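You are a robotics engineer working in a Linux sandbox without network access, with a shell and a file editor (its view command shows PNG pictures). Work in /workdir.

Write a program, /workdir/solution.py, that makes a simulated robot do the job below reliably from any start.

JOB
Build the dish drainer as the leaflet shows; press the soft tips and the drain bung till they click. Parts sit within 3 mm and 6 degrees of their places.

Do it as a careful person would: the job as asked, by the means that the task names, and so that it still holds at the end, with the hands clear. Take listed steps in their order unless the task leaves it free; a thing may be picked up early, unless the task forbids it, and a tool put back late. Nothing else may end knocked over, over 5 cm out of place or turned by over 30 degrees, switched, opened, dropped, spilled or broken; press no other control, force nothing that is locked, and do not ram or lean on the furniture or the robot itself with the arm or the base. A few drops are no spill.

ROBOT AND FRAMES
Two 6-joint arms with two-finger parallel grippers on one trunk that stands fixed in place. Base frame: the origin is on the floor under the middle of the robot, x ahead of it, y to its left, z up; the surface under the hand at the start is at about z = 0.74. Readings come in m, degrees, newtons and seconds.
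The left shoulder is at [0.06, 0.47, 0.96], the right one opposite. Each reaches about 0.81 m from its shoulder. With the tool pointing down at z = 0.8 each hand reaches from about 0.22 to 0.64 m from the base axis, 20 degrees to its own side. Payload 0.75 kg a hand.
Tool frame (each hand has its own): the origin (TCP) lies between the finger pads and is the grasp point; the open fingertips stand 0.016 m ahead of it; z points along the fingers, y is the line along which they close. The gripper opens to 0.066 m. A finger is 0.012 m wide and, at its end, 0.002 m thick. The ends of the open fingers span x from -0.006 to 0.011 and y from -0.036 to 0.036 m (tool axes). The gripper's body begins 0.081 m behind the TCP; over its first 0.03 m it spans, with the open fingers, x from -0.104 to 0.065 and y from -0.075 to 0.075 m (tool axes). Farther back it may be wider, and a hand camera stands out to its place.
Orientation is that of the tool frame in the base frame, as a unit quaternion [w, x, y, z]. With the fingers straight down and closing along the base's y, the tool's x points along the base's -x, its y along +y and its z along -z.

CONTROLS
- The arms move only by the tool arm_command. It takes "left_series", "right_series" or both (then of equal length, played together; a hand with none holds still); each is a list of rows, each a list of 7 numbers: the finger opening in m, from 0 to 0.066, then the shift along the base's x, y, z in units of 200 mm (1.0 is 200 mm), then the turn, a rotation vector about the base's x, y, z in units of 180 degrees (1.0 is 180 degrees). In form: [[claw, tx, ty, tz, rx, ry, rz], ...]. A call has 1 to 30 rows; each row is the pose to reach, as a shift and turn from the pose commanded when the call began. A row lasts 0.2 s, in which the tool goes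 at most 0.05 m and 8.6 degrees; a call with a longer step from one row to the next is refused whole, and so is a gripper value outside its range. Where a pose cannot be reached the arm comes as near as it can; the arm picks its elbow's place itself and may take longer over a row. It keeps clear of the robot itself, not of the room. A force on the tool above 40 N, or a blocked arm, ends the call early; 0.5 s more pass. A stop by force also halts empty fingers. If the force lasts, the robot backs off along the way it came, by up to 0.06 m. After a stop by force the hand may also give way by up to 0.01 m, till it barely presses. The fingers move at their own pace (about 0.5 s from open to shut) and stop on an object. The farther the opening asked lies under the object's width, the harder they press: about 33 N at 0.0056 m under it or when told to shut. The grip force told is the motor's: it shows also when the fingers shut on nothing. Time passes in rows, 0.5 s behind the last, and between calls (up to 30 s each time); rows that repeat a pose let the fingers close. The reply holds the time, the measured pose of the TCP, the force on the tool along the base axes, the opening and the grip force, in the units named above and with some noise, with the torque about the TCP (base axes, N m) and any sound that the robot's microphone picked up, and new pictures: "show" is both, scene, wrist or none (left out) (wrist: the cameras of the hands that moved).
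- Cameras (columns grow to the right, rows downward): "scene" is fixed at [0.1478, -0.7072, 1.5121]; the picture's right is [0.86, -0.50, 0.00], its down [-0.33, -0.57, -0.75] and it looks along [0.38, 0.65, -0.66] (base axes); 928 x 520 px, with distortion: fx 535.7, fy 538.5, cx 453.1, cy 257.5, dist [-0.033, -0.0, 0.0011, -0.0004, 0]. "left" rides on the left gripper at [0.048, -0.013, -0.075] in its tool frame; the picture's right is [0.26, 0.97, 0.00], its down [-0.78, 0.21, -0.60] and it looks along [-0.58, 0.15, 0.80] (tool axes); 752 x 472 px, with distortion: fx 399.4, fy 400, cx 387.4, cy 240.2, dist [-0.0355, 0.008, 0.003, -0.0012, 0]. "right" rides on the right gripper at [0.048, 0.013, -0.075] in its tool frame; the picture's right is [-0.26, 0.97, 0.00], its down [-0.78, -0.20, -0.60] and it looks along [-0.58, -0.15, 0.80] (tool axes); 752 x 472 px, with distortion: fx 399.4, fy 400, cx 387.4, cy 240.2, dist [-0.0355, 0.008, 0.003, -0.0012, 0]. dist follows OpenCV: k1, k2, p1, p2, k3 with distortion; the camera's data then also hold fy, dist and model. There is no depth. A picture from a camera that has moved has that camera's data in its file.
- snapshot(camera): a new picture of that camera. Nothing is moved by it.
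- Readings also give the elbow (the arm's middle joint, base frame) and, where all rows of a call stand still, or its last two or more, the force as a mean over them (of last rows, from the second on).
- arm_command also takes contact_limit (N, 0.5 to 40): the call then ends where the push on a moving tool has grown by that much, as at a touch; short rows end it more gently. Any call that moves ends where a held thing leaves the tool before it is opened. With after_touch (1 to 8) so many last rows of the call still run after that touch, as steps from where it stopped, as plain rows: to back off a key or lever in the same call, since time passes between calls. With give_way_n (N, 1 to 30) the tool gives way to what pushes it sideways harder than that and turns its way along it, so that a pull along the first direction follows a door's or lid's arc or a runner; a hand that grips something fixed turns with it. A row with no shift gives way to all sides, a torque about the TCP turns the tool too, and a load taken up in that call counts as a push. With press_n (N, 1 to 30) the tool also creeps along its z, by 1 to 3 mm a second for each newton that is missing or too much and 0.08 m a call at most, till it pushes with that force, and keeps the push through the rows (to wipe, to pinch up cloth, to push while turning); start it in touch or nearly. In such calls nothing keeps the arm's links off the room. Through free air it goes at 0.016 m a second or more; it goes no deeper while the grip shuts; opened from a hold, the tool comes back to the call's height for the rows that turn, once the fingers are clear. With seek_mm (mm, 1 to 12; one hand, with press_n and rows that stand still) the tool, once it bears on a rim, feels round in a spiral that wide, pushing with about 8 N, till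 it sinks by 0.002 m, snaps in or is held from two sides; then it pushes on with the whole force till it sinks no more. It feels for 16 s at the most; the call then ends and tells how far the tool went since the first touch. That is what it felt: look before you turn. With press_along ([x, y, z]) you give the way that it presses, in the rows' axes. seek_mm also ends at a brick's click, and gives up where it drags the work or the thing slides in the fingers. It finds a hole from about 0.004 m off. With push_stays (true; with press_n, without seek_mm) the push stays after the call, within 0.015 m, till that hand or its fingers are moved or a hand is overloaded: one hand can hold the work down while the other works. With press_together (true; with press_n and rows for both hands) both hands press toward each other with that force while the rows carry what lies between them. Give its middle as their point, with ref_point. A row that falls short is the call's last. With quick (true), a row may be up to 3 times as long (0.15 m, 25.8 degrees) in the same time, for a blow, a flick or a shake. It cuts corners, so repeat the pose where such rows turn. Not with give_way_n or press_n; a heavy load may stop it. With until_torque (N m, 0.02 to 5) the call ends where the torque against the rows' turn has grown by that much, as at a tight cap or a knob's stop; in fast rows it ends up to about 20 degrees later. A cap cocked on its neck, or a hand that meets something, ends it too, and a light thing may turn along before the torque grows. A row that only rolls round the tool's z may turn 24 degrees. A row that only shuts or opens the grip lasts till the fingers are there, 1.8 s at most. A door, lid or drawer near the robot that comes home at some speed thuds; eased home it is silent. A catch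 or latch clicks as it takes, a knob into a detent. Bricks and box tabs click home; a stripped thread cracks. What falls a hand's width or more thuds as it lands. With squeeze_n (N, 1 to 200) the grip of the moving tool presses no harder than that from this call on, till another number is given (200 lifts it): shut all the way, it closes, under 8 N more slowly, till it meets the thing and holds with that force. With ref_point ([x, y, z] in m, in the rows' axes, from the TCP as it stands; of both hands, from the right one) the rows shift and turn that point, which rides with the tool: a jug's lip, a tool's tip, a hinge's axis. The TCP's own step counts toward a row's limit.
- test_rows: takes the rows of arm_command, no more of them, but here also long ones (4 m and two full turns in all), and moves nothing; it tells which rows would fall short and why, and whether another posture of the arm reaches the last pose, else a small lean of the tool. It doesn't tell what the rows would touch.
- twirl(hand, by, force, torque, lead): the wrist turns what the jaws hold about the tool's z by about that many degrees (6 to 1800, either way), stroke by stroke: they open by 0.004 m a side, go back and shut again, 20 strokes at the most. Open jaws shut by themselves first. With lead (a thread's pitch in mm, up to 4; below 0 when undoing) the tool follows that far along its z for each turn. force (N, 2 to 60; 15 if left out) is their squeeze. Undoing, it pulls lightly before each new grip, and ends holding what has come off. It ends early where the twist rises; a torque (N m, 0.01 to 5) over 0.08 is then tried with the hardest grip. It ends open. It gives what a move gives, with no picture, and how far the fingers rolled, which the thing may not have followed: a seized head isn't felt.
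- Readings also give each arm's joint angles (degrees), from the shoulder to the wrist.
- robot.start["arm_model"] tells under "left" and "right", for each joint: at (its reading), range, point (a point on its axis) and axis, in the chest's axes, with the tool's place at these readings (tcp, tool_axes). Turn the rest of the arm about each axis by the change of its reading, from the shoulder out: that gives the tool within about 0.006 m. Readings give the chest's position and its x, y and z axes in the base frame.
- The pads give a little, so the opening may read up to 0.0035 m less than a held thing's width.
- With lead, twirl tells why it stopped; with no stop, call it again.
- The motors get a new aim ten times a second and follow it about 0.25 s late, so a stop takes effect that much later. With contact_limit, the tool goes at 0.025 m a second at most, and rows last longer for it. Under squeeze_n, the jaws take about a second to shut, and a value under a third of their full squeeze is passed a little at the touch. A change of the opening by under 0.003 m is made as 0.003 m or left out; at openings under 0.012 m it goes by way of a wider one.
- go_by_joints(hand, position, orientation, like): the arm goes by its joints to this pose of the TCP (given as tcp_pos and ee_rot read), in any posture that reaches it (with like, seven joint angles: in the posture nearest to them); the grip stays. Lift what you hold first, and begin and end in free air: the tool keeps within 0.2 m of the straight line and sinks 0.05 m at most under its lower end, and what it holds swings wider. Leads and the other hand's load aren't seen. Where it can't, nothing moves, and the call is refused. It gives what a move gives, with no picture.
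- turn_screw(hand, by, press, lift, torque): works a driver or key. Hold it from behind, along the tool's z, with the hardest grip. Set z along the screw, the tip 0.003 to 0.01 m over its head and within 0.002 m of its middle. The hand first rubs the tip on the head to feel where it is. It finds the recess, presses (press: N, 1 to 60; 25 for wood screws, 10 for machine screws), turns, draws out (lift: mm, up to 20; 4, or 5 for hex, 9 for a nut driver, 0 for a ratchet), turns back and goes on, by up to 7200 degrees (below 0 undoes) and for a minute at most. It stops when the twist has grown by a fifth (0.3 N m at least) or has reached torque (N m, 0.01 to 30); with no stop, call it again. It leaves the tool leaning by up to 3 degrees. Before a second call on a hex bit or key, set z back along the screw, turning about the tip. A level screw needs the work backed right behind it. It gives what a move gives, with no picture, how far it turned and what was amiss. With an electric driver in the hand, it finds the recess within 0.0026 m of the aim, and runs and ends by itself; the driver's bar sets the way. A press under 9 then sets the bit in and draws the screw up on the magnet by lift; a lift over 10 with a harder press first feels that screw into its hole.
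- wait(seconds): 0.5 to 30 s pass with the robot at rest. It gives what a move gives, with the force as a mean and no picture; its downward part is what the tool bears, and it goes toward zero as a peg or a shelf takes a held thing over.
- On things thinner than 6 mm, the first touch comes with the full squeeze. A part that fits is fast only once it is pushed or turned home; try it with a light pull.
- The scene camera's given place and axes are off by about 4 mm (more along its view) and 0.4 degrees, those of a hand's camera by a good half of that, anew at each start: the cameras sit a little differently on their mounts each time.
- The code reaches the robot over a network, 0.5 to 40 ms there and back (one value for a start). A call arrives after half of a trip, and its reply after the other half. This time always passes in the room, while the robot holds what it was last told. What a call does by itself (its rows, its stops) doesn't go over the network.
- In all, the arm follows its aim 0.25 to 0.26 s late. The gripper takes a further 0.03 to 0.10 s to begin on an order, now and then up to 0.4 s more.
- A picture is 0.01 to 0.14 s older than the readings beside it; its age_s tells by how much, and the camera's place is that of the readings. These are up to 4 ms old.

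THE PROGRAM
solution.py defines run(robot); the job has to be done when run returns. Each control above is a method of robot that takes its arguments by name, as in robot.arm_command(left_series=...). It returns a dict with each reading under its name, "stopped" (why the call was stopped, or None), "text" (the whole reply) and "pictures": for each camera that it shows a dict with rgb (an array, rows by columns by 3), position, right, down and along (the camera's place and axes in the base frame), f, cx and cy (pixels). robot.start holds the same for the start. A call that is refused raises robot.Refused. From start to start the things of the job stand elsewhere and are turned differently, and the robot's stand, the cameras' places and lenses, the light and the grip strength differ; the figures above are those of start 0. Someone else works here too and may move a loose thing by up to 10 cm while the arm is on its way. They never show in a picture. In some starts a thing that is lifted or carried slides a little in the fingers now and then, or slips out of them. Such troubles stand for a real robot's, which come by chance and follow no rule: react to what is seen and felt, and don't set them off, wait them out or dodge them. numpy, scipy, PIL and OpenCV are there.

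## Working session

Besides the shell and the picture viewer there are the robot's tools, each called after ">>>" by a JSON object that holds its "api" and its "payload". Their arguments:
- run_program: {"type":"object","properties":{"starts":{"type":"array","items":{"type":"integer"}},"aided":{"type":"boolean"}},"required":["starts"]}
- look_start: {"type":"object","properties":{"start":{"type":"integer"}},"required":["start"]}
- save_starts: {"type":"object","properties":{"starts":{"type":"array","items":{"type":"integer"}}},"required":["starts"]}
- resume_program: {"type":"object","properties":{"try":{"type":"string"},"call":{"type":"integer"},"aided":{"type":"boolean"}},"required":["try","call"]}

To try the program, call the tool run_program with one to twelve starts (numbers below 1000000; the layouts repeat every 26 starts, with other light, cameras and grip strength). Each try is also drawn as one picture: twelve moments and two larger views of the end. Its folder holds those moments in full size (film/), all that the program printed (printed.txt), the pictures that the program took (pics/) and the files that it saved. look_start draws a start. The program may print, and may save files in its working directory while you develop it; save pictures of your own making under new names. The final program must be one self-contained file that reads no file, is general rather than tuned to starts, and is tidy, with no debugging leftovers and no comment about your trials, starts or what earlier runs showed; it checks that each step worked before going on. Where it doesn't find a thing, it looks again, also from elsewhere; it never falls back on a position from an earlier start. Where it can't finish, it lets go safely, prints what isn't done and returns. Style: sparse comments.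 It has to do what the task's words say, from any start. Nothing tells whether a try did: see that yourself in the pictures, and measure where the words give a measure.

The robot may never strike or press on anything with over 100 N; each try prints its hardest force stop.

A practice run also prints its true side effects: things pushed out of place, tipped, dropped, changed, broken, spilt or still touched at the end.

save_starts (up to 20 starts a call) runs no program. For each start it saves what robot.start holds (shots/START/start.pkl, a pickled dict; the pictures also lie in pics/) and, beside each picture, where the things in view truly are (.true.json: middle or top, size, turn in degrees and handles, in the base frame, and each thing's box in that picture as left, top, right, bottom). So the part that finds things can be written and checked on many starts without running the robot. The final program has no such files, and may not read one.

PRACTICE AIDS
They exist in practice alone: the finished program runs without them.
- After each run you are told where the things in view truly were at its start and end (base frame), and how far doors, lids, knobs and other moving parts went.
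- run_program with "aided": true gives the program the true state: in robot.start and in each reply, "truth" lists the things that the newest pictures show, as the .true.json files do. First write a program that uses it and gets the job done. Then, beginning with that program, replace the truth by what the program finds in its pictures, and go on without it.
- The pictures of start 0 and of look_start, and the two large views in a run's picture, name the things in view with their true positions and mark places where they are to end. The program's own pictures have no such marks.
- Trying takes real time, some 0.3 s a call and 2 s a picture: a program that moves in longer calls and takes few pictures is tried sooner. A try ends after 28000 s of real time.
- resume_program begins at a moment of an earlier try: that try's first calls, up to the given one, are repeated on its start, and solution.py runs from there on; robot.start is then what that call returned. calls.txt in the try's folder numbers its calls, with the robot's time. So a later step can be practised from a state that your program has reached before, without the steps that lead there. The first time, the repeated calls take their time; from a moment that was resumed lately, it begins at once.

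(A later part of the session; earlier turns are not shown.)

>>> {"api": "run_program", "payload": {"starts": [108,109,110,111,113,115,116,117,118,119,120,121]}}

```text
start 108: the program ran to its end; ended at 1273 s after 715 calls; force stops 1, the hardest at 40 N; side effects: none; picture: runs/020_start108/film.png
truly, at the start (base frame, m): plate hoop middle [0.518, 0.368, 0.798], turned -90.0 degrees; plate hoop middle [0.518, 0.332, 0.798], turned -90.0 degrees; plate hoop middle [0.518, 0.296, 0.798], turned -90.0 degrees; plate hoop middle [0.518, 0.26, 0.798], turned -90.0 degrees; plate hoop middle [0.518, 0.224, 0.798], turned -90.0 degrees; plate hoop middle [0.518, 0.188, 0.798], turned -90.0 degrees; bamboo peg middle [0.533, -0.202, 0.802], turned 90.0 degrees; bamboo peg middle [0.533, -0.252, 0.802], turned 90.0 degrees; bamboo peg middle [0.533, -0.302, 0.802], turned 90.0 degrees; bamboo peg middle [0.533, -0.352, 0.802], turned 90.0 degrees; white cutlery cup middle [0.763, -0.246, 0.782], turned 11.0 degrees; teal cutlery cup middle [0.695, -0.369, 0.794], turned 103.0 degrees; orange cup divider middle [0.658, 0.293, 0.803], turned -90.0 degrees; soft peg tip middle [0.413, -0.278, 0.762], turned 3.0 degrees; soft peg tip middle [0.386, -0.32, 0.749], turned 70.0 degrees; soft peg tip middle [0.394, -0.211, 0.75], turned -50.0 degrees
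truly, at the end (base frame, m): plate hoop middle [0.506, -0.033, 0.804], turned -90.0 degrees; plate hoop middle [0.507, 0.0, 0.804], turned -90.0 degrees; plate hoop middle [0.507, 0.03, 0.804], turned -90.0 degrees; plate hoop middle [0.507, 0.064, 0.804], turned -90.0 degrees; plate hoop middle [0.506, 0.095, 0.804], turned -90.0 degrees; plate hoop middle [0.506, 0.128, 0.804], turned -90.0 degrees; bamboo peg middle [0.596, 0.071, 0.808], turned 152.0 degrees; bamboo peg middle [0.597, 0.019, 0.808], turned 164.0 degrees; bamboo peg middle [0.596, 0.123, 0.808], turned -17.0 degrees; bamboo peg middle [0.596, -0.033, 0.808], turned -165.0 degrees; white cutlery cup middle [0.581, -0.105, 0.8], turned 90.0 degrees; teal cutlery cup middle [0.511, -0.105, 0.8], turned 89.0 degrees; orange cup divider middle [0.512, -0.105, 0.813], turned 89.0 degrees; soft peg tip middle [0.596, 0.071, 0.855], turned -83.0 degrees; soft peg tip middle [0.597, 0.019, 0.855], turned -147.0 degrees; soft peg tip middle [0.596, 0.123, 0.855], turned 29.0 degrees
Trouble: the left arm finds no free way
Trouble: the left arm finds no free way
Trouble: the left arm finds no free way
Trouble: the left arm finds no free way
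Trouble: the left arm finds no free way
Trouble: the left arm finds no free way
Trouble: the left arm finds no free way
The dish drainer is built.

start 109: the program ran to its end; ended at 1246 s after 717 calls; force stops 0; side effects: none; picture: runs/020_start109/film.png
truly, at the start (base frame, m): plate hoop middle [0.518, 0.368, 0.798], turned -90.0 degrees; plate hoop middle [0.518, 0.332, 0.798], turned -90.0 degrees; plate hoop middle [0.518, 0.296, 0.798], turned -90.0 degrees; plate hoop middle [0.518, 0.26, 0.798], turned -90.0 degrees; plate hoop middle [0.518, 0.224, 0.798], turned -90.0 degrees; plate hoop middle [0.518, 0.188, 0.798], turned -90.0 degrees; bamboo peg middle [0.533, -0.202, 0.802], turned 90.0 degrees; bamboo peg middle [0.533, -0.252, 0.802], turned 90.0 degrees; bamboo peg middle [0.533, -0.302, 0.802], turned 90.0 degrees; bamboo peg middle [0.533, -0.352, 0.802], turned 90.0 degrees; white cutlery cup middle [0.652, -0.196, 0.794], turned -84.0 degrees; teal cutlery cup middle [0.686, -0.286, 0.794], turned 146.0 degrees; orange cup divider middle [0.658, 0.293, 0.803], turned -90.0 degrees; soft peg tip middle [0.582, -0.244, 0.762], turned -151.0 degrees; soft peg tip middle [0.446, -0.454, 0.749], turned 39.0 degrees; soft peg tip middle [0.382, -0.136, 0.75], turned 104.0 degrees
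truly, at the end (base frame, m): plate hoop middle [0.506, -0.032, 0.804], turned -90.0 degrees; plate hoop middle [0.506, 0.0, 0.804], turned -90.0 degrees; plate hoop middle [0.506, 0.032, 0.804], turned -90.0 degrees; plate hoop middle [0.506, 0.062, 0.804], turned -90.0 degrees; plate hoop middle [0.506, 0.097, 0.804], turned -90.0 degrees; plate hoop middle [0.506, 0.129, 0.804], turned -90.0 degrees; bamboo peg middle [0.596, 0.071, 0.808], turned 134.0 degrees; bamboo peg middle [0.597, 0.019, 0.808], turned 167.0 degrees; bamboo peg middle [0.596, 0.123, 0.808], turned -58.0 degrees; bamboo peg middle [0.596, -0.033, 0.808], turned 59.0 degrees; white cutlery cup middle [0.58, -0.105, 0.8], turned 0.0 degrees; teal cutlery cup middle [0.511, -0.105, 0.8], turned 89.0 degrees; orange cup divider middle [0.511, -0.104, 0.813], turned 89.0 degrees; soft peg tip middle [0.597, 0.019, 0.855], turned -84.0 degrees; soft peg tip middle [0.596, -0.033, 0.855], turned 60.0 degrees; soft peg tip middle [0.596, 0.071, 0.855], turned -124.0 degrees
Trouble: the tip is not where it was
The dish drainer is built.

start 110: the program ran to its end; ended at 1296 s after 721 calls; force stops 0; side effects: none; picture: runs/020_start110/film.png
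truly, at the start (base frame, m): plate hoop middle [0.518, 0.418, 0.798], turned -90.0 degrees; plate hoop middle [0.518, 0.382, 0.798], turned -90.0 degrees; plate hoop middle [0.518, 0.346, 0.798], turned -90.0 degrees; plate hoop middle [0.518, 0.31, 0.798], turned -90.0 degrees; plate hoop middle [0.518, 0.274, 0.798], turned -90.0 degrees; plate hoop middle [0.518, 0.238, 0.798], turned -90.0 degrees; bamboo peg middle [0.533, -0.152, 0.802], turned 90.0 degrees; bamboo peg middle [0.533, -0.202, 0.802], turned 90.0 degrees; bamboo peg middle [0.533, -0.252, 0.802], turned 90.0 degrees; bamboo peg middle [0.533, -0.302, 0.802], turned 90.0 degrees; white cutlery cup middle [0.665, -0.152, 0.794], turned -143.0 degrees; teal cutlery cup middle [0.725, -0.236, 0.794], turned 166.0 degrees; orange cup divider middle [0.658, 0.343, 0.803], turned -90.0 degrees; soft peg tip middle [0.477, -0.28, 0.762], turned -180.0 degrees; soft peg tip middle [0.571, -0.3, 0.762], turned 171.0 degrees; soft peg tip middle [0.446, -0.187, 0.762], turned -22.0 degrees
truly, at the end (base frame, m): plate hoop middle [0.506, 0.017, 0.804], turned -90.0 degrees; plate hoop middle [0.507, 0.049, 0.804], turned -90.0 degrees; plate hoop middle [0.507, 0.082, 0.804], turned -90.0 degrees; plate hoop middle [0.507, 0.113, 0.804], turned -90.0 degrees; plate hoop middle [0.507, 0.145, 0.804], turned -90.0 degrees; plate hoop middle [0.506, 0.177, 0.804], turned -90.0 degrees; bamboo peg middle [0.596, 0.12, 0.808], turned -80.0 degrees; bamboo peg middle [0.597, 0.069, 0.808], turned 134.0 degrees; bamboo peg middle [0.596, 0.173, 0.808], turned -66.0 degrees; bamboo peg middle [0.597, 0.016, 0.808], turned -180.0 degrees; white cutlery cup middle [0.581, -0.056, 0.8], turned 179.0 degrees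; teal cutlery cup middle [0.51, -0.056, 0.8], turned 89.0 degrees; orange cup divider middle [0.511, -0.056, 0.813], turned -91.0 degrees; soft peg tip middle [0.597, 0.069, 0.855], turned 114.0 degrees; soft peg tip middle [0.597, 0.016, 0.855], turned -127.0 degrees; soft peg tip middle [0.596, 0.12, 0.855], turned 72.0 degrees
The dish drainer is built.

start 111: the program ran to its end; ended at 1341 s after 734 calls; force stops 0; side effects: none; picture: runs/020_start111/film.png
truly, at the start (base frame, m): plate hoop middle [0.518, 0.368, 0.798], turned -90.0 degrees; plate hoop middle [0.518, 0.332, 0.798], turned -90.0 degrees; plate hoop middle [0.518, 0.296, 0.798], turned -90.0 degrees; plate hoop middle [0.518, 0.26, 0.798], turned -90.0 degrees; plate hoop middle [0.518, 0.224, 0.798], turned -90.0 degrees; plate hoop middle [0.518, 0.188, 0.798], turned -90.0 degrees; bamboo peg middle [0.533, -0.202, 0.802], turned 90.0 degrees; bamboo peg middle [0.533, -0.252, 0.802], turned 90.0 degrees; bamboo peg middle [0.533, -0.302, 0.802], turned 90.0 degrees; bamboo peg middle [0.533, -0.352, 0.802], turned 90.0 degrees; white cutlery cup middle [0.691, -0.075, 0.794], turned -47.0 degrees; teal cutlery cup middle [0.752, -0.338, 0.79], turned 58.0 degrees; orange cup divider middle [0.658, 0.293, 0.803], turned -90.0 degrees; soft peg tip middle [0.571, -0.355, 0.762], turned -128.0 degrees; soft peg tip middle [0.578, -0.455, 0.75], turned 18.0 degrees; soft peg tip middle [0.409, -0.253, 0.762], turned -132.0 degrees
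truly, at the end (base frame, m): plate hoop middle [0.507, -0.031, 0.804], turned -90.0 degrees; plate hoop middle [0.507, 0.0, 0.804], turned -90.0 degrees; plate hoop middle [0.507, 0.032, 0.804], turned -90.0 degrees; plate hoop middle [0.506, 0.064, 0.804], turned -90.0 degrees; plate hoop middle [0.506, 0.096, 0.804], turned -90.0 degrees; plate hoop middle [0.506, 0.128, 0.804], turned -90.0 degrees; bamboo peg middle [0.596, 0.072, 0.808], turned 150.0 degrees; bamboo peg middle [0.596, 0.02, 0.808], turned 166.0 degrees; bamboo peg middle [0.596, 0.123, 0.808], turned -16.0 degrees; bamboo peg middle [0.596, -0.032, 0.808], turned 61.0 degrees; white cutlery cup middle [0.581, -0.104, 0.8], turned 1.0 degrees; teal cutlery cup middle [0.511, -0.105, 0.8], turned 90.0 degrees; orange cup divider middle [0.511, -0.104, 0.813], turned 90.0 degrees; soft peg tip middle [0.596, 0.123, 0.855], turned 0.0 degrees; soft peg tip middle [0.596, 0.072, 0.855], turned -114.0 degrees; soft peg tip middle [0.596, -0.032, 0.855], turned 138.0 degrees
Trouble: the tip is not where it was
The dish drainer is built.

start 113: the program ran to its end; ended at 1266 s after 722 calls; force stops 0; side effects: none; picture: runs/020_start113/film.png
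truly, at the start (base frame, m): plate hoop middle [0.518, 0.368, 0.798], turned -90.0 degrees; plate hoop middle [0.518, 0.332, 0.798], turned -90.0 degrees; plate hoop middle [0.518, 0.296, 0.798], turned -90.0 degrees; plate hoop middle [0.518, 0.26, 0.798], turned -90.0 degrees; plate hoop middle [0.518, 0.224, 0.798], turned -90.0 degrees; plate hoop middle [0.518, 0.188, 0.798], turned -90.0 degrees; bamboo peg middle [0.533, -0.202, 0.802], turned 90.0 degrees; bamboo peg middle [0.533, -0.252, 0.802], turned 90.0 degrees; bamboo peg middle [0.533, -0.302, 0.802], turned 90.0 degrees; bamboo peg middle [0.533, -0.352, 0.802], turned 90.0 degrees; white cutlery cup middle [0.63, -0.319, 0.794], turned 76.0 degrees; teal cutlery cup middle [0.608, -0.43, 0.782], turned -17.0 degrees; orange cup divider middle [0.658, 0.293, 0.803], turned -90.0 degrees; soft peg tip middle [0.398, -0.123, 0.75], turned 132.0 degrees; soft peg tip middle [0.397, -0.237, 0.75], turned 3.0 degrees; soft peg tip middle [0.569, -0.308, 0.762], turned 127.0 degrees
truly, at the end (base frame, m): plate hoop middle [0.505, -0.033, 0.804], turned -90.0 degrees; plate hoop middle [0.505, -0.001, 0.804], turned -90.0 degrees; plate hoop middle [0.506, 0.031, 0.804], turned -90.0 degrees; plate hoop middle [0.506, 0.063, 0.804], turned -90.0 degrees; plate hoop middle [0.505, 0.095, 0.804], turned -90.0 degrees; plate hoop middle [0.506, 0.127, 0.804], turned -90.0 degrees; bamboo peg middle [0.596, 0.07, 0.808], turned 134.0 degrees; bamboo peg middle [0.595, 0.018, 0.808], turned 166.0 degrees; bamboo peg middle [0.596, 0.122, 0.808], turned -17.0 degrees; bamboo peg middle [0.595, -0.034, 0.808], turned 59.0 degrees; white cutlery cup middle [0.579, -0.107, 0.8], turned 90.0 degrees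; teal cutlery cup middle [0.509, -0.106, 0.8], turned -91.0 degrees; orange cup divider middle [0.51, -0.105, 0.813], turned 88.0 degrees; soft peg tip middle [0.595, 0.018, 0.855], turned 101.0 degrees; soft peg tip middle [0.596, 0.07, 0.855], turned 146.0 degrees; soft peg tip middle [0.595, -0.034, 0.855], turned -161.0 degrees
The dish drainer is built.

start 115: the program ran to its end; ended at 1662 s after 894 calls; force stops 1, the hardest at 40 N; side effects: none; picture: runs/020_start115/film.png
truly, at the start (base frame, m): plate hoop middle [0.518, 0.368, 0.798], turned -90.0 degrees; plate hoop middle [0.518, 0.332, 0.798], turned -90.0 degrees; plate hoop middle [0.518, 0.296, 0.798], turned -90.0 degrees; plate hoop middle [0.518, 0.26, 0.798], turned -90.0 degrees; plate hoop middle [0.518, 0.224, 0.798], turned -90.0 degrees; plate hoop middle [0.518, 0.188, 0.798], turned -90.0 degrees; bamboo peg middle [0.533, -0.202, 0.802], turned 90.0 degrees; bamboo peg middle [0.533, -0.252, 0.802], turned 90.0 degrees; bamboo peg middle [0.533, -0.302, 0.802], turned 90.0 degrees; bamboo peg middle [0.533, -0.352, 0.802], turned 90.0 degrees; white cutlery cup middle [0.711, -0.271, 0.794], turned -77.0 degrees; teal cutlery cup middle [0.699, -0.381, 0.794], turned -171.0 degrees; orange cup divider middle [0.658, 0.293, 0.803], turned -90.0 degrees; soft peg tip middle [0.395, -0.093, 0.75], turned -179.0 degrees; soft peg tip middle [0.415, -0.407, 0.75], turned -90.0 degrees; soft peg tip middle [0.48, -0.242, 0.762], turned 157.0 degrees
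truly, at the end (base frame, m): plate hoop middle [0.506, -0.034, 0.804], turned -90.0 degrees; plate hoop middle [0.506, 0.001, 0.804], turned -90.0 degrees; plate hoop middle [0.506, 0.033, 0.804], turned -90.0 degrees; plate hoop middle [0.506, 0.066, 0.804], turned -90.0 degrees; plate hoop middle [0.506, 0.094, 0.804], turned -90.0 degrees; plate hoop middle [0.506, 0.131, 0.804], turned -90.0 degrees; bamboo peg middle [0.596, 0.072, 0.808], turned 150.0 degrees; bamboo peg middle [0.596, 0.02, 0.808], turned 167.0 degrees; bamboo peg middle [0.596, 0.124, 0.808], turned -68.0 degrees; bamboo peg middle [0.596, -0.033, 0.808], turned 164.0 degrees; white cutlery cup middle [0.58, -0.105, 0.8], turned 1.0 degrees; teal cutlery cup middle [0.511, -0.104, 0.8], turned 89.0 degrees; orange cup divider middle [0.511, -0.104, 0.813], turned 89.0 degrees; soft peg tip middle [0.596, 0.072, 0.855], turned -69.0 degrees; soft peg tip middle [0.596, -0.033, 0.855], turned -129.0 degrees; soft peg tip middle [0.596, 0.02, 0.855], turned -144.0 degrees
Trouble: the right arm was stopped: stopped in row 8 (right hand): the held thing left the tool; the commanded pose is now the measured one
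Trouble: the white cup is not where it was
The dish drainer is built.

start 116: the program ran to its end; ended at 1196 s after 703 calls; force stops 0; side effects: none; picture: runs/020_start116/film.png
truly, at the start (base frame, m): plate hoop middle [0.518, 0.368, 0.798], turned -90.0 degrees; plate hoop middle [0.518, 0.332, 0.798], turned -90.0 degrees; plate hoop middle [0.518, 0.296, 0.798], turned -90.0 degrees; plate hoop middle [0.518, 0.26, 0.798], turned -90.0 degrees; plate hoop middle [0.518, 0.224, 0.798], turned -90.0 degrees; plate hoop middle [0.518, 0.188, 0.798], turned -90.0 degrees; bamboo peg middle [0.533, -0.202, 0.802], turned 90.0 degrees; bamboo peg middle [0.533, -0.252, 0.802], turned 90.0 degrees; bamboo peg middle [0.533, -0.302, 0.802], turned 90.0 degrees; bamboo peg middle [0.533, -0.352, 0.802], turned 90.0 degrees; white cutlery cup middle [0.681, -0.201, 0.794], turned -108.0 degrees; teal cutlery cup middle [0.693, -0.105, 0.794], turned 62.0 degrees; orange cup divider middle [0.658, 0.293, 0.803], turned -90.0 degrees; soft peg tip middle [0.398, -0.141, 0.75], turned 62.0 degrees; soft peg tip middle [0.495, -0.221, 0.762], turned 152.0 degrees; soft peg tip middle [0.585, -0.205, 0.762], turned -130.0 degrees
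truly, at the end (base frame, m): plate hoop middle [0.506, -0.033, 0.804], turned -90.0 degrees; plate hoop middle [0.507, 0.0, 0.804], turned -90.0 degrees; plate hoop middle [0.506, 0.032, 0.804], turned -90.0 degrees; plate hoop middle [0.506, 0.062, 0.804], turned -90.0 degrees; plate hoop middle [0.506, 0.095, 0.804], turned -90.0 degrees; plate hoop middle [0.506, 0.128, 0.804], turned -90.0 degrees; bamboo peg middle [0.596, 0.071, 0.808], turned 134.0 degrees; bamboo peg middle [0.596, 0.019, 0.808], turned 151.0 degrees; bamboo peg middle [0.596, 0.123, 0.808], turned -91.0 degrees; bamboo peg middle [0.597, -0.033, 0.808], turned -166.0 degrees; white cutlery cup middle [0.58, -0.105, 0.8], turned 0.0 degrees; teal cutlery cup middle [0.511, -0.106, 0.8], turned 90.0 degrees; orange cup divider middle [0.511, -0.106, 0.813], turned 90.0 degrees; soft peg tip middle [0.597, -0.033, 0.855], turned 105.0 degrees; soft peg tip middle [0.596, 0.019, 0.855], turned -135.0 degrees; soft peg tip middle [0.596, 0.123, 0.855], turned -31.0 degrees
The dish drainer is built.

start 117: the program ran to its end; ended at 1170 s after 683 calls; force stops 0; side effects: none; picture: runs/020_start117/film.png
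truly, at the start (base frame, m): plate hoop middle [0.518, 0.368, 0.798], turned -90.0 degrees; plate hoop middle [0.518, 0.332, 0.798], turned -90.0 degrees; plate hoop middle [0.518, 0.296, 0.798], turned -90.0 degrees; plate hoop middle [0.518, 0.26, 0.798], turned -90.0 degrees; plate hoop middle [0.518, 0.224, 0.798], turned -90.0 degrees; plate hoop middle [0.518, 0.188, 0.798], turned -90.0 degrees; bamboo peg middle [0.533, -0.202, 0.802], turned 90.0 degrees; bamboo peg middle [0.533, -0.252, 0.802], turned 90.0 degrees; bamboo peg middle [0.533, -0.302, 0.802], turned 90.0 degrees; bamboo peg middle [0.533, -0.352, 0.802], turned 90.0 degrees; white cutlery cup middle [0.632, -0.419, 0.79], turned 168.0 degrees; teal cutlery cup middle [0.695, -0.207, 0.794], turned 96.0 degrees; orange cup divider middle [0.658, 0.293, 0.803], turned -90.0 degrees; soft peg tip middle [0.414, -0.409, 0.75], turned 22.0 degrees; soft peg tip middle [0.526, -0.418, 0.749], turned -176.0 degrees; soft peg tip middle [0.574, -0.285, 0.762], turned -148.0 degrees
truly, at the end (base frame, m): plate hoop middle [0.506, -0.034, 0.804], turned -90.0 degrees; plate hoop middle [0.506, 0.0, 0.804], turned -90.0 degrees; plate hoop middle [0.506, 0.032, 0.804], turned -90.0 degrees; plate hoop middle [0.506, 0.061, 0.804], turned -90.0 degrees; plate hoop middle [0.506, 0.096, 0.804], turned -90.0 degrees; plate hoop middle [0.506, 0.128, 0.804], turned -90.0 degrees; bamboo peg middle [0.596, 0.071, 0.808], turned 133.0 degrees; bamboo peg middle [0.597, 0.019, 0.808], turned 166.0 degrees; bamboo peg middle [0.596, 0.123, 0.808], turned -69.0 degrees; bamboo peg middle [0.596, -0.033, 0.808], turned -179.0 degrees; white cutlery cup middle [0.58, -0.106, 0.8], turned -90.0 degrees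; teal cutlery cup middle [0.51, -0.105, 0.8], turned 88.0 degrees; orange cup divider middle [0.511, -0.105, 0.813], turned 88.0 degrees; soft peg tip middle [0.597, 0.019, 0.855], turned -39.0 degrees; soft peg tip middle [0.596, 0.071, 0.855], turned -92.0 degrees; soft peg tip middle [0.596, -0.033, 0.855], turned -75.0 degrees
The dish drainer is built.

start 118: the program ran to its end; ended at 1441 s after 807 calls; force stops 0; side effects: none; picture: runs/020_start118/film.png
truly, at the start (base frame, m): plate hoop middle [0.568, 0.368, 0.798], turned -90.0 degrees; plate hoop middle [0.568, 0.332, 0.798], turned -90.0 degrees; plate hoop middle [0.568, 0.296, 0.798], turned -90.0 degrees; plate hoop middle [0.568, 0.26, 0.798], turned -90.0 degrees; plate hoop middle [0.568, 0.224, 0.798], turned -90.0 degrees; plate hoop middle [0.568, 0.188, 0.798], turned -90.0 degrees; bamboo peg middle [0.583, -0.202, 0.802], turned 90.0 degrees; bamboo peg middle [0.583, -0.252, 0.802], turned 90.0 degrees; bamboo peg middle [0.583, -0.302, 0.802], turned 90.0 degrees; bamboo peg middle [0.583, -0.352, 0.802], turned 90.0 degrees; white cutlery cup middle [0.748, -0.247, 0.794], turned -167.0 degrees; teal cutlery cup middle [0.649, -0.245, 0.794], turned 12.0 degrees; orange cup divider middle [0.708, 0.293, 0.803], turned -90.0 degrees; soft peg tip middle [0.448, -0.141, 0.75], turned -55.0 degrees; soft peg tip middle [0.518, -0.373, 0.762], turned 83.0 degrees; soft peg tip middle [0.465, -0.283, 0.762], turned 135.0 degrees
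truly, at the end (base frame, m): plate hoop middle [0.557, -0.033, 0.804], turned -90.0 degrees; plate hoop middle [0.557, -0.001, 0.804], turned -90.0 degrees; plate hoop middle [0.557, 0.031, 0.804], turned -90.0 degrees; plate hoop middle [0.556, 0.061, 0.804], turned -90.0 degrees; plate hoop middle [0.556, 0.095, 0.804], turned -90.0 degrees; plate hoop middle [0.556, 0.125, 0.804], turned -90.0 degrees; bamboo peg middle [0.646, 0.071, 0.808], turned -127.0 degrees; bamboo peg middle [0.647, 0.019, 0.808], turned 150.0 degrees; bamboo peg middle [0.646, 0.123, 0.808], turned -60.0 degrees; bamboo peg middle [0.647, -0.033, 0.808], turned 165.0 degrees; white cutlery cup middle [0.631, -0.105, 0.8], turned -179.0 degrees; teal cutlery cup middle [0.561, -0.105, 0.8], turned -90.0 degrees; orange cup divider middle [0.562, -0.105, 0.813], turned -90.0 degrees; soft peg tip middle [0.646, 0.123, 0.855], turned 77.0 degrees; soft peg tip middle [0.646, 0.071, 0.855], turned -150.0 degrees; soft peg tip middle [0.647, -0.033, 0.855], turned -143.0 degrees
The dish drainer is built.

start 119: the program ran to its end; ended at 1255 s after 695 calls; force stops 0; side effects: none; picture: runs/020_start119/film.png
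truly, at the start (base frame, m): plate hoop middle [0.518, 0.368, 0.798], turned -90.0 degrees; plate hoop middle [0.518, 0.332, 0.798], turned -90.0 degrees; plate hoop middle [0.518, 0.296, 0.798], turned -90.0 degrees; plate hoop middle [0.518, 0.26, 0.798], turned -90.0 degrees; plate hoop middle [0.518, 0.224, 0.798], turned -90.0 degrees; plate hoop middle [0.518, 0.188, 0.798], turned -90.0 degrees; bamboo peg middle [0.533, -0.202, 0.802], turned 90.0 degrees; bamboo peg middle [0.533, -0.252, 0.802], turned 90.0 degrees; bamboo peg middle [0.533, -0.302, 0.802], turned 90.0 degrees; bamboo peg middle [0.533, -0.352, 0.802], turned 90.0 degrees; white cutlery cup middle [0.611, -0.466, 0.766], turned 110.0 degrees; teal cutlery cup middle [0.676, -0.077, 0.794], turned -122.0 degrees; orange cup divider middle [0.658, 0.293, 0.803], turned -90.0 degrees; soft peg tip middle [0.495, -0.181, 0.762], turned 128.0 degrees; soft peg tip middle [0.423, -0.284, 0.762], turned 19.0 degrees; soft peg tip middle [0.477, -0.445, 0.75], turned -165.0 degrees
truly, at the end (base frame, m): plate hoop middle [0.507, -0.035, 0.804], turned -90.0 degrees; plate hoop middle [0.506, -0.003, 0.804], turned -90.0 degrees; plate hoop middle [0.507, 0.031, 0.804], turned -90.0 degrees; plate hoop middle [0.506, 0.063, 0.804], turned -90.0 degrees; plate hoop middle [0.506, 0.095, 0.804], turned -90.0 degrees; plate hoop middle [0.506, 0.127, 0.804], turned -90.0 degrees; bamboo peg middle [0.597, 0.071, 0.808], turned 132.0 degrees; bamboo peg middle [0.596, 0.018, 0.808], turned 164.0 degrees; bamboo peg middle [0.596, 0.122, 0.808], turned -19.0 degrees; bamboo peg middle [0.597, -0.034, 0.808], turned 179.0 degrees; white cutlery cup middle [0.58, -0.106, 0.8], turned 90.0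 degrees; teal cutlery cup middle [0.511, -0.106, 0.8], turned 90.0 degrees; orange cup divider middle [0.512, -0.105, 0.813], turned 89.0 degrees; soft peg tip middle [0.597, 0.07, 0.855], turned 104.0 degrees; soft peg tip middle [0.596, 0.018, 0.855], turned 92.0 degrees; soft peg tip middle [0.596, 0.122, 0.855], turned -179.0 degrees
Trouble: the tip is not where it was
The dish drainer is built.

start 120: the program ran to its end; ended at 1379 s after 744 calls; force stops 0; side effects: none; picture: runs/020_start120/film.png
truly, at the start (base frame, m): plate hoop middle [0.518, 0.368, 0.798], turned -90.0 degrees; plate hoop middle [0.518, 0.332, 0.798], turned -90.0 degrees; plate hoop middle [0.518, 0.296, 0.798], turned -90.0 degrees; plate hoop middle [0.518, 0.26, 0.798], turned -90.0 degrees; plate hoop middle [0.518, 0.224, 0.798], turned -90.0 degrees; plate hoop middle [0.518, 0.188, 0.798], turned -90.0 degrees; bamboo peg middle [0.533, -0.202, 0.802], turned 90.0 degrees; bamboo peg middle [0.533, -0.252, 0.802], turned 90.0 degrees; bamboo peg middle [0.533, -0.302, 0.802], turned 90.0 degrees; bamboo peg middle [0.533, -0.352, 0.802], turned 90.0 degrees; white cutlery cup middle [0.65, -0.443, 0.782], turned 171.0 degrees; teal cutlery cup middle [0.689, -0.185, 0.794], turned 37.0 degrees; orange cup divider middle [0.658, 0.293, 0.803], turned -90.0 degrees; soft peg tip middle [0.412, -0.26, 0.762], turned -31.0 degrees; soft peg tip middle [0.461, -0.44, 0.751], turned 100.0 degrees; soft peg tip middle [0.361, -0.09, 0.751], turned 86.0 degrees
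truly, at the end (base frame, m): plate hoop middle [0.507, -0.032, 0.804], turned -90.0 degrees; plate hoop middle [0.507, 0.0, 0.804], turned -90.0 degrees; plate hoop middle [0.506, 0.032, 0.804], turned -90.0 degrees; plate hoop middle [0.506, 0.062, 0.804], turned -90.0 degrees; plate hoop middle [0.506, 0.096, 0.804], turned -90.0 degrees; plate hoop middle [0.506, 0.129, 0.804], turned -90.0 degrees; bamboo peg middle [0.596, 0.071, 0.808], turned 151.0 degrees; bamboo peg middle [0.596, 0.019, 0.808], turned 168.0 degrees; bamboo peg middle [0.596, 0.123, 0.808], turned -42.0 degrees; bamboo peg middle [0.597, -0.033, 0.808], turned -172.0 degrees; white cutlery cup middle [0.581, -0.105, 0.8], turned -180.0 degrees; teal cutlery cup middle [0.511, -0.104, 0.8], turned -89.0 degrees; orange cup divider middle [0.512, -0.104, 0.813], turned 91.0 degrees; soft peg tip middle [0.596, 0.071, 0.855], turned 72.0 degrees; soft peg tip middle [0.596, 0.019, 0.855], turned -164.0 degrees; soft peg tip middle [0.597, -0.033, 0.855], turned -147.0 degrees
Trouble: the tip is not where it was
The dish drainer is built.

start 121: the program ran to its end; ended at 1309 s after 737 calls; force stops 1, the hardest at 40 N; side effects: none; picture: runs/020_start121/film.png
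truly, at the start (base frame, m): plate hoop middle [0.518, 0.368, 0.798], turned -90.0 degrees; plate hoop middle [0.518, 0.332, 0.798], turned -90.0 degrees; plate hoop middle [0.518, 0.296, 0.798], turned -90.0 degrees; plate hoop middle [0.518, 0.26, 0.798], turned -90.0 degrees; plate hoop middle [0.518, 0.224, 0.798], turned -90.0 degrees; plate hoop middle [0.518, 0.188, 0.798], turned -90.0 degrees; bamboo peg middle [0.533, -0.202, 0.802], turned 90.0 degrees; bamboo peg middle [0.533, -0.252, 0.802], turned 90.0 degrees; bamboo peg middle [0.533, -0.302, 0.802], turned 90.0 degrees; bamboo peg middle [0.533, -0.352, 0.802], turned 90.0 degrees; white cutlery cup middle [0.597, -0.207, 0.794], turned -7.0 degrees; teal cutlery cup middle [0.677, -0.275, 0.794], turned -19.0 degrees; orange cup divider middle [0.658, 0.293, 0.803], turned -90.0 degrees; soft peg tip middle [0.412, -0.292, 0.762], turned 150.0 degrees; soft peg tip middle [0.564, -0.298, 0.762], turned -18.0 degrees; soft peg tip middle [0.398, -0.216, 0.75], turned -93.0 degrees
truly, at the end (base frame, m): plate hoop middle [0.506, -0.032, 0.804], turned -90.0 degrees; plate hoop middle [0.506, 0.0, 0.804], turned -90.0 degrees; plate hoop middle [0.506, 0.034, 0.804], turned -90.0 degrees; plate hoop middle [0.506, 0.064, 0.804], turned -90.0 degrees; plate hoop middle [0.506, 0.096, 0.804], turned -90.0 degrees; plate hoop middle [0.506, 0.128, 0.804], turned -90.0 degrees; bamboo peg middle [0.596, 0.072, 0.808], turned 164.0 degrees; bamboo peg middle [0.596, 0.019, 0.808], turned 165.0 degrees; bamboo peg middle [0.596, 0.123, 0.808], turned -16.0 degrees; bamboo peg middle [0.596, -0.032, 0.808], turned -179.0 degrees; white cutlery cup middle [0.58, -0.105, 0.8], turned 90.0 degrees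; teal cutlery cup middle [0.511, -0.105, 0.8], turned -89.0 degrees; orange cup divider middle [0.511, -0.104, 0.813], turned 91.0 degrees; soft peg tip middle [0.596, 0.123, 0.855], turned 179.0 degrees; soft peg tip middle [0.596, -0.032, 0.855], turned 45.0 degrees; soft peg tip middle [0.596, 0.071, 0.855], turned -48.0 degrees
The dish drainer is built.
```

```bash
cd /workdir && ls && ls src && wc -l src/*.py && cat mk.sh && python3 sm.py 020
```

```text
G.pkl
__pycache__
cat.py
dev.py
ed.py
extra.json
hull.npy
lg.sh
mk.sh
old
pfit.py
pics
rg.sh
rs.py
runs
shots
sm.py
solution.py
src
start0
t.py
tplan.py
v
a_base.py
b_cam.py
c_kit.py
d_arm.py
e_shape.py
f_room.py
g_plan.py
h_look.py
i_hands.py
j_job.py
x_dev.py
y_run.py
   209 src/a_base.py
   274 src/b_cam.py
   120 src/c_kit.py
   304 src/d_arm.py
   315 src/e_shape.py
    97 src/f_room.py
   197 src/g_plan.py
   325 src/h_look.py
   212 src/i_hands.py
   252 src/j_job.py
    39 src/x_dev.py
     0 src/y_run.py
  2344 total
#!/bin/bash
cd /workdir; (echo 'import os; os.environ["OMP_NUM_THREADS"]=os.environ["OPENBLAS_NUM_THREADS"]="1"'; cat src/[a-w]_*.py src/x_dev.py ${@:-src/y_run.py}) > solution.py; python3 -m py_compile solution.py
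start108  B?! B! B! B! B! B! B! Ps Ps P>s Ps Ts Ts T#_s Ts Hs Hs Hs Hs Hs Hs Ws Cs D>s Bs 1273s [] 
start109  Bf__s Ps Ps P>s Ps Ts Ts T! T?_s Ts Hs Hs Hs Hs Hs Hs Ws Cs D>s 1246s [] 
start110  B_s P>s Ps P>>s Ps T?_s Ts T_s Ts Hs Hs Hs Hs Hs Hs Ws C_s Ds 1296s [] 
start111  B_s Ps Ps P>s Ps Ts T_! T?s T_s Ts Hs Hs Hs Hs Hs Hs Ws Cf_s D>s 1341s [] 
start113  Bf_s Ps Ps P>s Ps T_s T_s T_s Ts Hs Hs Hs Hs Hs Hs Ws Cs D>s 1266s [] 
start115  B_s Ps Ps P>s Ps T_#s Ts T_s Tss Hs Hs Hs Hs Hs Hs W#! W?f_! W?_s C_s D>s 1662s [] 
start116  Bs Ps Ps P>s Ps Ts Ts T_s Ts Hs Hs Hs Hs Hs Hs Ws C_s D>s 1196s [] 
start117  Bs Ps Ps P>s Ps Ts Ts T_s Ts Hs Hs Hs Hs Hs Hs Ws Cs D>s 1170s [] 
start118  Bf_>ss P>s Ps P>s Ps T_s Ts T_s Ts Hs Hs Hs Hs Hs Hs Wf_s C_s D>>s 1441s [] 
start119  Bsf_ Ps Ps P>s Ps Ts T! T?s T_s Ts Hs Hs Hs Hs Hs Hs Ws Cs D>s 1255s [] 
start120  B_s Ps Ps P>s Ps Ts T_s T_! T?s T_s Hs Hs Hs Hs Hs Hs Ws C_s D>s 1379s [] 
start121  Bf__s Ps Ps P>s Ps Ts Ts T_s Ts Hs Hs Hs Hs Hs Hs Ws Cs D>>s 1309s [] 
```

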